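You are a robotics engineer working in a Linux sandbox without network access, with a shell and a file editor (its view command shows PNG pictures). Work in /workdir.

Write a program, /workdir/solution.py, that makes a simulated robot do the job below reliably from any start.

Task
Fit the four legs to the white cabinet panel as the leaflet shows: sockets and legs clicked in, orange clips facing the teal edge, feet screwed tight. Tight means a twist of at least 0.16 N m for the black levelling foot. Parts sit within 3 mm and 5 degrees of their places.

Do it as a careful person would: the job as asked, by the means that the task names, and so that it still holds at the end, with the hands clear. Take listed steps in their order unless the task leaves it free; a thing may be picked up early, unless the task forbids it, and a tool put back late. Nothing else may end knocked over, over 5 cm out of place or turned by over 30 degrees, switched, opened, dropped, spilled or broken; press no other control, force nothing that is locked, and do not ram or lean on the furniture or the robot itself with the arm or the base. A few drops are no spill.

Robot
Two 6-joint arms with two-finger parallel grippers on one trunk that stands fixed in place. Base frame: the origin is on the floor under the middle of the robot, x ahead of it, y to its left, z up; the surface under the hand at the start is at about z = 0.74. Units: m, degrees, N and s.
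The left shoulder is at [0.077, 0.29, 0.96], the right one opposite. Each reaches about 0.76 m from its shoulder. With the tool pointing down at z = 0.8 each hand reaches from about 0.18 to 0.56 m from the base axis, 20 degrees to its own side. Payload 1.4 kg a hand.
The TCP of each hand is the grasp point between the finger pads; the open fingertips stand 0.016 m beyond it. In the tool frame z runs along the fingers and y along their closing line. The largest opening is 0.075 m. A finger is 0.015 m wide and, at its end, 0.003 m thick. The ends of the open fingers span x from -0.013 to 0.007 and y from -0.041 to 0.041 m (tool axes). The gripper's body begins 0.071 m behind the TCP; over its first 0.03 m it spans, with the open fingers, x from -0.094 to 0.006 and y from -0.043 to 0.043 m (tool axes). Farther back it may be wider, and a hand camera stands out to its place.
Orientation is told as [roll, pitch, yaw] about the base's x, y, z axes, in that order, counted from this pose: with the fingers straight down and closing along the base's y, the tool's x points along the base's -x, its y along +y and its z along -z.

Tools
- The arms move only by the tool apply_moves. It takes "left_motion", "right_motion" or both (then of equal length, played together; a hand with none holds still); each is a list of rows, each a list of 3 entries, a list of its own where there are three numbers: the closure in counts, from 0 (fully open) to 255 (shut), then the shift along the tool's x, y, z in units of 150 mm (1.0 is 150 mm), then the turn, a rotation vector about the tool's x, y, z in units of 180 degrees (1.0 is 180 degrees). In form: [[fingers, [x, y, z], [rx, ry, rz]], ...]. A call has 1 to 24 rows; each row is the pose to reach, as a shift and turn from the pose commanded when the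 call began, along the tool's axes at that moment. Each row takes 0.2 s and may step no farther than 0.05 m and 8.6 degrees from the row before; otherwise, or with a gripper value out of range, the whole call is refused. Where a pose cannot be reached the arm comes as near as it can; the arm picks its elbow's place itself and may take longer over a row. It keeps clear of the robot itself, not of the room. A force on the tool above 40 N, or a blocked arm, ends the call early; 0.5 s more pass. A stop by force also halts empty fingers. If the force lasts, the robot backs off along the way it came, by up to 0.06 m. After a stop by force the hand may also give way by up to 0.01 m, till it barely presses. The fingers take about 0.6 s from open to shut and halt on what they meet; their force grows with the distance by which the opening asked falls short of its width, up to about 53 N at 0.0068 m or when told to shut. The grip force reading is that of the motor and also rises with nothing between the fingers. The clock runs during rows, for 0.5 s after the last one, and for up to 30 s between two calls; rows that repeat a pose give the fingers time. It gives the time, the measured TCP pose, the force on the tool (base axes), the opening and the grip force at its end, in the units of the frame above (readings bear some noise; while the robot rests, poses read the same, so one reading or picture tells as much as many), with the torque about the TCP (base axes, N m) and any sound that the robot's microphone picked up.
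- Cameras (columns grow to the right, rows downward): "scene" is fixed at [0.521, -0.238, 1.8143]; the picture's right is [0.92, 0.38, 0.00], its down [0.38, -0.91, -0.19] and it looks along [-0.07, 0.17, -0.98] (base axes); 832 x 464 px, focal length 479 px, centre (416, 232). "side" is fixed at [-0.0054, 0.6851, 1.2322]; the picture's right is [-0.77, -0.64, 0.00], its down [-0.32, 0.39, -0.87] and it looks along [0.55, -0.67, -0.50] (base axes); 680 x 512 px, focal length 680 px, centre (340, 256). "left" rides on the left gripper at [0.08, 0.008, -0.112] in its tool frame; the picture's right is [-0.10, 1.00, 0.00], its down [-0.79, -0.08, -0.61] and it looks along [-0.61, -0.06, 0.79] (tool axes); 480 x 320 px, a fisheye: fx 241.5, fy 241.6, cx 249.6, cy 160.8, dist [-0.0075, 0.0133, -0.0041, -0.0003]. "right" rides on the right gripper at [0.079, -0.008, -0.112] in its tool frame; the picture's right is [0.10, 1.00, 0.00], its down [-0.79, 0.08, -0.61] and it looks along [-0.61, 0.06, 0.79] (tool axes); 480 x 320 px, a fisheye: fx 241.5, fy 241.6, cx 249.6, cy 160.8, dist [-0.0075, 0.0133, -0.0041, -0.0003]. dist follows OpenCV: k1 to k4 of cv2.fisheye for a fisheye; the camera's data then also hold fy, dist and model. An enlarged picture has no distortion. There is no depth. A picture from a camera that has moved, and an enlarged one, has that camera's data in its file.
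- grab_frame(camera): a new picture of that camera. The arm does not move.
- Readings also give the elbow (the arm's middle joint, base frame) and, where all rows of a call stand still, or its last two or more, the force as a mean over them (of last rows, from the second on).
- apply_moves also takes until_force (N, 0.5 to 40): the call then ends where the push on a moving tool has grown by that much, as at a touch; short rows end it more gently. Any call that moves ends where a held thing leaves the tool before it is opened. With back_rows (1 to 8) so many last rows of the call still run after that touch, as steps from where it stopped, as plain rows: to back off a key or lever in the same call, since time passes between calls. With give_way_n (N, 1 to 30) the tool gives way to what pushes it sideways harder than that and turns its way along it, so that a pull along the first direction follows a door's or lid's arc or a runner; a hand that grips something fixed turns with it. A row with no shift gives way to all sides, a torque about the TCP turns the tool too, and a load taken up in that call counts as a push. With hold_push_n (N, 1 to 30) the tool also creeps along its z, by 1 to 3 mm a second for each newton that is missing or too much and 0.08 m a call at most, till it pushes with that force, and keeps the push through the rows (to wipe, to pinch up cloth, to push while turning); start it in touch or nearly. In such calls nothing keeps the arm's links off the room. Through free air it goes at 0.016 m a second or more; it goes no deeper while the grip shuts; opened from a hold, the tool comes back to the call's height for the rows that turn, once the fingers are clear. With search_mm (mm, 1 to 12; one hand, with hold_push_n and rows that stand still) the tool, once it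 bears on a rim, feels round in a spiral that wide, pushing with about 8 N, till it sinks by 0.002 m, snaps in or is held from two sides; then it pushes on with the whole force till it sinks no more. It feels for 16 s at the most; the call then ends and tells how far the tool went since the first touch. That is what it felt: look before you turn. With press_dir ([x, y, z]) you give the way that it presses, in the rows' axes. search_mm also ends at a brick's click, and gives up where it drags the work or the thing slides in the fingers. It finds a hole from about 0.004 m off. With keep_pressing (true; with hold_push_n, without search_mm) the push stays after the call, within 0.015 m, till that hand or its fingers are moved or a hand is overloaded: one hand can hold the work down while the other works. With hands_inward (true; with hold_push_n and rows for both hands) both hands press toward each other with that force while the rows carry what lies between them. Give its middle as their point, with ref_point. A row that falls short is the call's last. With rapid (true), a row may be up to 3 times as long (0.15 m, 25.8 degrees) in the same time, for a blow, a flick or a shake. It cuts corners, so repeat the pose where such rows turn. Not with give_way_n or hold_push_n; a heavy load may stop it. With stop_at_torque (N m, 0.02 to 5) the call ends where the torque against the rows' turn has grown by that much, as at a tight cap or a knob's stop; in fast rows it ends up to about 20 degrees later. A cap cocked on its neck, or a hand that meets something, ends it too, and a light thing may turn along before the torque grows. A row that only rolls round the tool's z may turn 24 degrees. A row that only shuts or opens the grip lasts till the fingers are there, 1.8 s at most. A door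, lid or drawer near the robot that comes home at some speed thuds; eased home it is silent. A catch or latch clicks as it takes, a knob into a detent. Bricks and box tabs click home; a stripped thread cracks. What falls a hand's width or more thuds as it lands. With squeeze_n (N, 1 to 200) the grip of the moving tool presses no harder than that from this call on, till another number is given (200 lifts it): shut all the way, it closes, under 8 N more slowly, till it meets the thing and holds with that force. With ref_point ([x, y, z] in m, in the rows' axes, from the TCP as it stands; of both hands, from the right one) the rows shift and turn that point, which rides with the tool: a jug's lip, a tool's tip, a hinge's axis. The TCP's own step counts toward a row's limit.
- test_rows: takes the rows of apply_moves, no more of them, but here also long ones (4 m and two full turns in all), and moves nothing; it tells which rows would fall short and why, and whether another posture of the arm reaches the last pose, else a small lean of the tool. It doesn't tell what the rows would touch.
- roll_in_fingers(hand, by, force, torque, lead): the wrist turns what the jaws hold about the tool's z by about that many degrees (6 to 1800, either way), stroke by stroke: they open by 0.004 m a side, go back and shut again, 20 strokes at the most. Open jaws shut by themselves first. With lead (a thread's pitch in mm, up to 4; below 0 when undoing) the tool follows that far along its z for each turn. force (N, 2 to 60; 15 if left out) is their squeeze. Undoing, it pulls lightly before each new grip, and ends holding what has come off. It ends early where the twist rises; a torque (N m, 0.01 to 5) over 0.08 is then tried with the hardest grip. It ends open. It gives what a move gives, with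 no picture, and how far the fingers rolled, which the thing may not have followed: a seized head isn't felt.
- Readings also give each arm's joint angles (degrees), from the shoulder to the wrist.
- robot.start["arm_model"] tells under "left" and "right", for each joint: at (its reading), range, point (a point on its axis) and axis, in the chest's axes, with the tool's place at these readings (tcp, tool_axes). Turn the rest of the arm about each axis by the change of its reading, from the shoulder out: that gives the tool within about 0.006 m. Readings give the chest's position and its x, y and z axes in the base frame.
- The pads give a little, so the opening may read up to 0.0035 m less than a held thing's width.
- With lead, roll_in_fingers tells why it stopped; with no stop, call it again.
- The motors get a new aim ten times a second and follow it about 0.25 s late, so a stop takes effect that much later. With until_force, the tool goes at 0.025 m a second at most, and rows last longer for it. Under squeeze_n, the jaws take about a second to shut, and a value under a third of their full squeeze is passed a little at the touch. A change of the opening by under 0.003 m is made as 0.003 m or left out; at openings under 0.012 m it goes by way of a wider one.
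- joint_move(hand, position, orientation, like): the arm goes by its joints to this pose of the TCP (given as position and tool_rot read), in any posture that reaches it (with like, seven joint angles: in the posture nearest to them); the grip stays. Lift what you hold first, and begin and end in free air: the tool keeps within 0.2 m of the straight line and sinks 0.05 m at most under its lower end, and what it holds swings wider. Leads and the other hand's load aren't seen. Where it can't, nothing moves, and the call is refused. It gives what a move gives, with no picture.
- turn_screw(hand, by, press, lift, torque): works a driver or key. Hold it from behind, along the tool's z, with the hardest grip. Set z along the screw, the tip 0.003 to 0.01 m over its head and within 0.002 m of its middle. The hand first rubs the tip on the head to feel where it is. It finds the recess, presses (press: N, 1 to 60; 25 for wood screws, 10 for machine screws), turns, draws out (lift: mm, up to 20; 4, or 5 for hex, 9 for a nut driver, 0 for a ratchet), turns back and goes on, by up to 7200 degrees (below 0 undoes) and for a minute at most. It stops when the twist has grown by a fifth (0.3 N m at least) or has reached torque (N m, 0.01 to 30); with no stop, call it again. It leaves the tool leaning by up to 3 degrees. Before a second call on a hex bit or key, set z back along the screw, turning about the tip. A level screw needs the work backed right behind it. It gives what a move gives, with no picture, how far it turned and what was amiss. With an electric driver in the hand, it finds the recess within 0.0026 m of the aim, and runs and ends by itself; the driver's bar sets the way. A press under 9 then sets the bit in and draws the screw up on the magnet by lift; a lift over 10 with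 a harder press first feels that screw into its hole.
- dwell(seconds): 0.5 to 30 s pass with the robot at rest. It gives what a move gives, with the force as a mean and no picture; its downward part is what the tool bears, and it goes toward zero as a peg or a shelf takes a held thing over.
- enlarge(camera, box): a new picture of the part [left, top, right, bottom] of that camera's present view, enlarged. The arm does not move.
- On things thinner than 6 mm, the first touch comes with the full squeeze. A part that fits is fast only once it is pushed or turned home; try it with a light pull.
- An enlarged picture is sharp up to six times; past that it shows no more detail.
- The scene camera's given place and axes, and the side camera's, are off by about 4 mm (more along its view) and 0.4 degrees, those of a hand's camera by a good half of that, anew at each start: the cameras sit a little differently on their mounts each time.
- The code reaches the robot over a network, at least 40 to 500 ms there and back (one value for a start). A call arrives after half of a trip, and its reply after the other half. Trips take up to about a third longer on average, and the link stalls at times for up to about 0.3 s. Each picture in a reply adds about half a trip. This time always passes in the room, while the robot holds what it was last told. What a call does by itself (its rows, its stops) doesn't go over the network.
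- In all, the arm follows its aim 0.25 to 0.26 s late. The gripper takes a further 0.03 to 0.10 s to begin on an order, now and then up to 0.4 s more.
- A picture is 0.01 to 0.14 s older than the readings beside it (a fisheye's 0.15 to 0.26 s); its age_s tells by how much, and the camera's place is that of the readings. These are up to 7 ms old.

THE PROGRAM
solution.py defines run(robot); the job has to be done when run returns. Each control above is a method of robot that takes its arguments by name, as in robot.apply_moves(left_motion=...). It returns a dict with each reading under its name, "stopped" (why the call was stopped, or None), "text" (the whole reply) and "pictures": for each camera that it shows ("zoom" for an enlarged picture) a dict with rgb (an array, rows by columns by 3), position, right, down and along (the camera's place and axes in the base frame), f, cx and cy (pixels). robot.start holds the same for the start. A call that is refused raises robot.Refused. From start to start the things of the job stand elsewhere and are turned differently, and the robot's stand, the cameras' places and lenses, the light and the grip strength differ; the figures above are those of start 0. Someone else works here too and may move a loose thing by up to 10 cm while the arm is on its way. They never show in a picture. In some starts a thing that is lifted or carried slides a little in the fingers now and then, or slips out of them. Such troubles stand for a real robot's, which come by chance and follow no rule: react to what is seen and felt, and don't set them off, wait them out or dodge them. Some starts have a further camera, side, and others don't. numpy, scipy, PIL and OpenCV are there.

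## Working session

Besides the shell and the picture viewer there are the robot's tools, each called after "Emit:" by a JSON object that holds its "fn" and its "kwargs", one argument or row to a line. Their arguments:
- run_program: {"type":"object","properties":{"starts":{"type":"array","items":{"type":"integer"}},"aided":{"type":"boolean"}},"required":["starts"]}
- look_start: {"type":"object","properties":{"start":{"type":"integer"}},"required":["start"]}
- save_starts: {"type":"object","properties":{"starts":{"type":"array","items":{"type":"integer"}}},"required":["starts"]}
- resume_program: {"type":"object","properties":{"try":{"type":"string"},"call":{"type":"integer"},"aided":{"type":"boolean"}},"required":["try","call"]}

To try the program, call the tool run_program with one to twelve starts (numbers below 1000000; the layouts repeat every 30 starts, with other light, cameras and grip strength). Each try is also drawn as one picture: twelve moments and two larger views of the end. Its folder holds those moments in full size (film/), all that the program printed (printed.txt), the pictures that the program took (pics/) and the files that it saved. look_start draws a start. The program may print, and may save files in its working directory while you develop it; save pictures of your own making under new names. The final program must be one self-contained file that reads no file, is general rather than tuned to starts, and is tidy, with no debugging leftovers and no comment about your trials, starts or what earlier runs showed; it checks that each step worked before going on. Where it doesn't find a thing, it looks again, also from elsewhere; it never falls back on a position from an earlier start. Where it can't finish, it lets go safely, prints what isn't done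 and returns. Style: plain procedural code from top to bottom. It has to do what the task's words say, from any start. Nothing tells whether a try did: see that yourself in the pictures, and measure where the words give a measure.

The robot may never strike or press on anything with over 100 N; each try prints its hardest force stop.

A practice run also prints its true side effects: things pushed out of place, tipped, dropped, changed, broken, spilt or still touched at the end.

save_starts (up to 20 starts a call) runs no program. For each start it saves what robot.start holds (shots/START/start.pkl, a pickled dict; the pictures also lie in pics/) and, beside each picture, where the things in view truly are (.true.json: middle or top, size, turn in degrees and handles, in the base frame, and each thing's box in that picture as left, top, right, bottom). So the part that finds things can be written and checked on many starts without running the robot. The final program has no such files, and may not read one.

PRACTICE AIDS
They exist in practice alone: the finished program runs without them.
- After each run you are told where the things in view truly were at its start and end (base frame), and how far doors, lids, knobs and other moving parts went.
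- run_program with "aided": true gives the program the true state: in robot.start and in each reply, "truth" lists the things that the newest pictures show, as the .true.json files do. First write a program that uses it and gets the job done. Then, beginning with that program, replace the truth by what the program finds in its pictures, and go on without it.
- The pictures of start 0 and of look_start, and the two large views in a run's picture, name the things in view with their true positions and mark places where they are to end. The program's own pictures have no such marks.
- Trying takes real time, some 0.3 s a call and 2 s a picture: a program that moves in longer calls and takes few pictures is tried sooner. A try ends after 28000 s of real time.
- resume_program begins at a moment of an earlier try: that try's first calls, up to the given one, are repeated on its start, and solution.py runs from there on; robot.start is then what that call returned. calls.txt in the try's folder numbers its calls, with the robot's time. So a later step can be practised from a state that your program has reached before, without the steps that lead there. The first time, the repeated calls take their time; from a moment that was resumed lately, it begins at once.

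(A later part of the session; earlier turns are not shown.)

```bash
cd /workdir; sed -n '/^def run/,$p' runs/015_start0/solution.py; cut -c1-230 runs/015_start0/notes.txt | tail -45; sed -n '/^def run/,$p' runs/016_start0/solution.py;  cut -c1-250 runs/016_start0/notes.txt | tail -22
```

```text
def run(robot):
    begin(robot); h='left'; ST['grip'][h]=255
    jm(h,*pose(h)); t=np.array([0.380,0.075,0.887]); go(h,grip=20)
    a=-40
    def arc(a0,a1,z0,z1,F,hold=0,**k):
        n=int(np.ceil(abs(a1-a0)/8)); P=[loaded(h,[t[0],t[1],z0+(z1-z0)*i/n],ori(a0+(a1-a0)*i/n,0),np.array([0,0,-F])) for i in range(1,n+1)]
        return path(h,P+P[-1:]*hold,**k)
    arc(-40,40,t[2],t[2],0)
    for i in range(9):
        snap('side'); c=min(things('foot'),key=lambda x:np.linalg.norm(np.array(x['centre'])-t)); t=np.array(c['centre'])+[0,0,0.017]
        tgo(h,t,ori(40,0),fine=2); shut(h); note(h,'shut','foot')
        for a in (40,-40):
            z=t[2]-(40-a)/360*0.004
            r=arc(a,a-80,z,z-0.0009,3,hold=2); snap('side'); note(h,f"turn T{r['left_torque']} rot{np.degrees(vr(pose(h)[1]@ST['cmd'][h][1].T)).round(1)}",'foot')
        go(h,grip=20); arc(-120,40,t[2],t[2],0)
    look(h,t,'end','foot')
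    dump()
8 shut p[379.5  77.5 889.3] lag[-1.  1. -2.] 2mm 0.4deg q[ 0.   0.1  0.3  0.   0.1 -0.1] F[1.63, -0.93, 0.37] g0.0549 [0.38, 0.075, 0.871] y-144.0 t0  
10 turn T[0.09, -0.23, 0.06] rot[-0.2 -0.2  0.9] p[379.5  75.8 888.4] lag[-1.  1.  9.] 10mm 1.0deg q[-0.1 -1.1 -0.4  1.1 -0.1  0.8] F[-3.9, 1.12, 3.06] g0.0549 [0.38, 0.075, 0.87] y137.0 t0  
12 turn T[0.04, 0.08, 0.07] rot[ 0.1 -0.6  0.7] p[377.6  75.6 887.2] lag[ 1. -0.  9.] 10mm 0.9deg q[ 0.1 -0.6 -1.2  1.3  0.4  0.8] F[3.4, -3.1, 5.19] g0.0549 [0.38, 0.075, 0.869] y57.0 t0  
18 shut p[378.7  76.1 885.6] lag[-3.  0. -2.] 4mm 0.9deg q[0.2 0.3 0.2 0.4 0.1 0.1] F[-1.1, 0.37, -0.11] g0.0549 [0.381, 0.075, 0.869] y57.0 t0  
20 turn T[0.0, -0.23, 0.07] rot[0.4 0.3 0.5] p[378.6  75.9 884.8] lag[-2.  2.  8.] 9mm 0.7deg q[-0.  -0.5 -0.8  1.8  0.2  0.5] F[0.11, -0.49, 2.81] g0.0549 [0.381, 0.075, 0.868] y-23.0 t0  
22 turn T[0.0, -0.1, 0.06] rot[ 0.3 -0.9  0.9] p[378.5  76.5 883.4] lag[2. 2. 8.] 8mm 1.3deg q[-0.1 -0.7 -0.6  0.8  0.7  0.9] F[3.09, -2.86, 3.65] g0.0549 [0.381, 0.075, 0.867] y-102.0 t0  
29 shut p[380.1  76.4 883.4] lag[-4.  1. -3.] 5mm 0.9deg q[0.3 0.3 0.3 0.3 0.2 0.2] F[2.79, -1.71, 0.17] g0.0549 [0.381, 0.075, 0.867] y-102.0 t0  
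31 turn T[0.1, -0.24, 0.02] rot[ 0.2 -0.1  0.8] p[379.6  75.2 882.6] lag[-2.  1.  8.] 8mm 0.8deg q[ 0.  -0.9 -0.2  1.2  0.2  0.8] F[-1.18, -0.01, 3.58] g0.0549 [0.381, 0.075, 0.866] y179.0 t0  
33 turn T[0.09, 0.03, 0.02] rot[ 0.3 -0.9  0.4] p[379.   76.  881.3] lag[1. 1. 8.] 8mm 1.1deg q[ 0.1 -0.8 -0.4  0.7  0.8  0.5] F[3.51, -3.46, 4.0] g0.0549 [0.382, 0.076, 0.865] y98.0 t0  
40 shut p[381.1  76.9 882.5] lag[-2.  1. -2.] 3mm 0.7deg q[ 0.1  0.1  0.4  0.2  0.1 -0.2] F[0.59, -0.22, -0.06] g0.0549 [0.382, 0.076, 0.865] y98.0 t0  
42 turn T[0.01, -0.05, 0.02] rot[-0.1 -0.1  0.6] p[380.6  75.3 881.7] lag[-2.  0.  9.] 9mm 0.6deg q[ 0.  -1.  -0.4  1.2 -0.1  0.7] F[-1.43, 1.12, 2.7] g0.0549 [0.382, 0.076, 0.865] y19.0 t0  
44 turn T[0.14, 0.2, 0.02] rot[ 0.  -0.7  0.4] p[380.1  76.5 880.6] lag[1. 1. 9.] 9mm 0.8deg q[-0.  -0.8 -0.8  1.   0.4  0.4] F[3.89, -4.41, 5.31] g0.0546 [0.382, 0.076, 0.864] y-61.0 t0  
51 shut p[381.8  76.9 880.8] lag[-2.  0. -2.] 3mm 0.6deg q[ 0.2  0.3  0.1  0.2  0.2 -0. ] F[-1.1, 0.07, -0.38] g0.0546 [0.383, 0.075, 0.864] y-61.0 t0  
53 turn T[0.04, -0.1, 0.02] rot[ 0.  -0.   0.7] p[381.4  75.6 880.1] lag[-1.  1.  8.] 8mm 0.7deg q[-0.1 -0.7 -0.7  1.4 -0.   0.7] F[1.4, -1.49, 3.27] g0.0546 [0.383, 0.075, 0.863] y-140.0 t0  
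55 turn T[0.06, 0.19, 0.01] rot[-0.  -0.8  0.5] p[380.2  75.9 878.8] lag[2. 0. 8.] 8mm 0.9deg q[ 0.  -0.7 -0.7  0.8  0.4  0.5] F[3.36, -3.14, 4.28] g0.0546 [0.383, 0.076, 0.862] y140.0 t0  
62 shut p[382.6  77.  878.3] lag[-1. -1. -2.] 3mm 0.6deg q[ 0.2  0.4 -0.1  0.2  0.  -0.1] F[1.37, -1.33, 0.27] g0.0543 [0.383, 0.075, 0.862] y139.0 t0  
64 turn T[-0.19, -0.1, 0.08] rot[-0.3 -0.2  0.7] p[383.4  75.3 877.6] lag[-0.  0.  8.] 8mm 0.8deg q[-0.1 -0.7 -0.6  1.  -0.2  0.6] F[-4.86, 3.91, 1.47] g0.0543 [0.385, 0.076, 0.861] y61.0 t0  
66 turn T[0.28, 0.47, 0.1] rot[ 0.  -0.6  0.5] p[382.3  75.8 876.4] lag[ 3. -0.  8.] 8mm 0.7deg q[-0.1 -0.3 -1.3  1.1  0.3  0.4] F[6.52, -4.41, 4.66] g0.0543 [0.385, 0.076, 0.86] y-20.0 t0  
73 shut p[384.9  77.3 877.2] lag[-1. -0.  1.] 2mm 0.5deg q[ 0.1  0.  -0.3  0.6 -0.1 -0.2] F[-0.8, 0.18, 0.59] g0.0546 [0.386, 0.075, 0.86] y-20.0 t0  
75 turn T[-0.05, -0.12, 0.07] rot[0.1 0.  0.7] p[384.   75.2 876.5] lag[-2.  0.  9.] 9mm 0.7deg q[ 0.  -0.6 -0.9  1.6 -0.   0.8] F[-3.13, 2.0, 1.69] g0.0546 [0.386, 0.075, 0.859] y-99.0 t0  
77 turn T[0.12, 0.21, 0.43] rot[-0.1 -0.6  2.5] p[381.9  76.2 875.6] lag[0. 0. 9.] 9mm 2.5deg q[-0.1 -0.7 -1.   1.1  0.1  2.4] F[2.59, -3.24, 4.69] g0.0546 [0.384, 0.076, 0.859] y-177.0 t0  
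84 shut p[383.2  76.9 875.7] lag[-2. -0. -2.] 3mm 0.6deg q[0.2 0.3 0.1 0.2 0.1 0. ] F[0.69, -0.67, -0.11] g0.0549 [0.385, 0.076, 0.859] y-177.0 t0  
86 turn T[0.17, -0.17, 0.46] rot[-0.1 -0.5  3.3] p[382.7  71.9 875.6] lag[-2. -3.  9.] 9mm 3.3deg q[ 0.1 -0.8 -0.7  1.  -0.1  3.4] F[1.58, -2.55, 3.73] g0.0549 [0.384, 0.07, 0.859] y107.0 t0  ['heard: thud']
88 turn T[-0.04, 0.18, 0.44] rot[-2.   0.4  3.4] p[376.8  71.1 875.2] lag[-4. -5. 10.] 11mm 3.9deg q[-0.  -1.1 -0.8  0.8 -2.   3.2] F[1.12, -2.65, 4.61] g0.0549 [0.378, 0.069, 0.859] y28.0 t0  ['heard: thud']
95 shut p[377.1  69.5 875.4] lag[-1.  1. -3.] 3mm 0.6deg q[-0.   0.4  0.1  0.1 -0.1  0.1] F[-1.04, 1.0, 0.23] g0.0546 [0.378, 0.068, 0.859] y28.0 t0  
97 turn T[-0.04, -0.03, 0.47] rot[0.6 0.4 4. ] p[375.6  72.4 875.7] lag[-3.  4.  9.] 11mm 4.1deg q[-0.6 -0.9 -0.3  1.8 -0.1  3.4] F[1.88, -0.02, 4.12] g0.0546 [0.376, 0.074, 0.859] y-48.0 t0  
99 turn T[0.18, 0.29, 0.52] rot[ 1.4 -1.4  3.9] p[377.4  77.7 875.1] lag[ 3.  9. 10.] 13mm 4.3deg q[-0.6 -0.7 -0.7  1.3  1.7  3.4] F[5.6, -3.66, 4.1] g0.0546 [0.381, 0.079, 0.859] y-128.0 t0  
103 end p[378.5  71.4 872.7] lag[ 1.  2. -3.] 4mm 0.9deg q[-0.   0.6 -0.3  0.2  0.6 -0.3] F[7.0, -4.8, 0.0] g0.0697 [0.379, 0.078, 0.859] y-127.0 t0  
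def run(robot):
    begin(robot); h='right'; jm('left',[0.25,0.45,1.0],DOWN)
    R=ori(10,38); s=np.array([0.440,-0.247,0.783]); t=np.array([0.530,0.075,0.785])
    jm(h,*read_of(h,s+[0,0,0.1],R)); go(h,grip=30)
    tgo(h,s+[0,0,0.05],R,fine=1); tgo(h,s,R,fine=2,step=0.015); shut(h); note(h,'shut','socket')
    tgo(h,s+[0,0,0.08],R,step=0.015); R=ori(38,38)
    tgo(h,t+[0,0,0.05],R,fine=1); look(h,t,'over','socket')
    c=min(things('socket'),key=lambda x:np.linalg.norm(np.array(x['centre'])-t)); off=np.array(c['centre'])-tpose(h)[0]; t=np.array([0.53,0.075,0.766])-off
    tgo(h,t+[0,0,0.03],R,fine=2); tgo(h,t+[0,0,0.017],R,fine=3); note(h,'near','socket')
    t[2]+=0.004
    path(h,[read_of(h,t,R)]+ramp(h,t,R,0,6)); note(h,'f6','socket')
    for f in (14,18,22,26,30,35,40,46):
        up=ramp(h,t,R,6,f)
        r=path(h,up+up[-1:]*2+ramp(h,t,R,f,6)); print(f,len(up),r['stopped']); look(h,t,f'pulse{f}','socket')
        if r['stopped']: break
    dump()
7 shut p[ 440.2 -247.4  783.4] lag[ 0. -0.  0.] 1mm 0.1deg q[-0.1 -0.  -0.2  0.3 -0.  -0.1] F[0.28, 0.48, 1.1] g0.042 [0.44, -0.246, 0.764] y-91.0 t0  
12 over p[529.4  74.6 835. ] lag[-2. -0.  1.] 2mm 0.4deg q[ 0.2 -0.7  1.  -0.5  0.5  0.3] F[-1.5, -1.2, 0.4] g0.042 [0.53, 0.075, 0.816] y-63.0 t0  
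19 near p[530.   74.9 801. ] lag[-1. -0. -1.] 1mm 0.4deg q[ 0.1  0.2 -0.3  0.6  0.1 -0. ] F[1.8, 1.3, -0.6] g0.042 [0.53, 0.076, 0.781] y-63.0 t0  
20 f6 p[527.3  74.6 789.8] lag[25. 23. 46.] 57mm 8.7deg q[ 0.2 -2.9 -1.6 -4.2 -0.  -0. ] F[1.2, 0.9, 8.0] g0.042 [0.529, 0.075, 0.774] y-63.0 t1  
22 pulse14 p[528.   74.3 787.7] lag[26. 22. 44.] 56mm 8.7deg q[ 0.1 -2.7 -1.5 -4.6  0.1 -0.1] F[4.8, 4.7, 6.4] g0.042 [0.529, 0.075, 0.771] y-63.0 t1  
24 pulse18 p[526.2  75.  786.4] lag[24. 23. 43.] 54mm 9.0deg q[ 0.3 -3.  -0.5 -5.5  0.1  0.3] F[-7.4, -6.5, 6.9] g0.042 [0.529, 0.075, 0.77] y-64.0 t1  
26 pulse22 p[528.3  73.4 783. ] lag[26. 21. 39.] 52mm 8.5deg q[ 0.  -2.2 -1.4 -5.  -0.   0.1] F[-3.1, -3.0, 7.6] g0.042 [0.529, 0.075, 0.766] y-64.0 t1  ['heard: snap']
28 pulse26 p[528.5  73.1 783.8] lag[26. 21. 40.] 52mm 9.0deg q[-0.1 -2.5 -0.7 -5.8 -0.1  0.2] F[1.1, 0.9, 4.4] g0.042 [0.529, 0.075, 0.766] y-64.0 t1  
30 pulse30 p[527.6  76.3 783.5] lag[0. 0. 0.] 53mm 9.6deg q[0. 0. 0. 0. 0. 0.] F[-13.3, -11.2, 7.7] g0.042 [0.53, 0.075, 0.766] y-64.0 t0 stopped in row 8 (right hand): the arm was blocked; the commanded pose is now the measured one 
```

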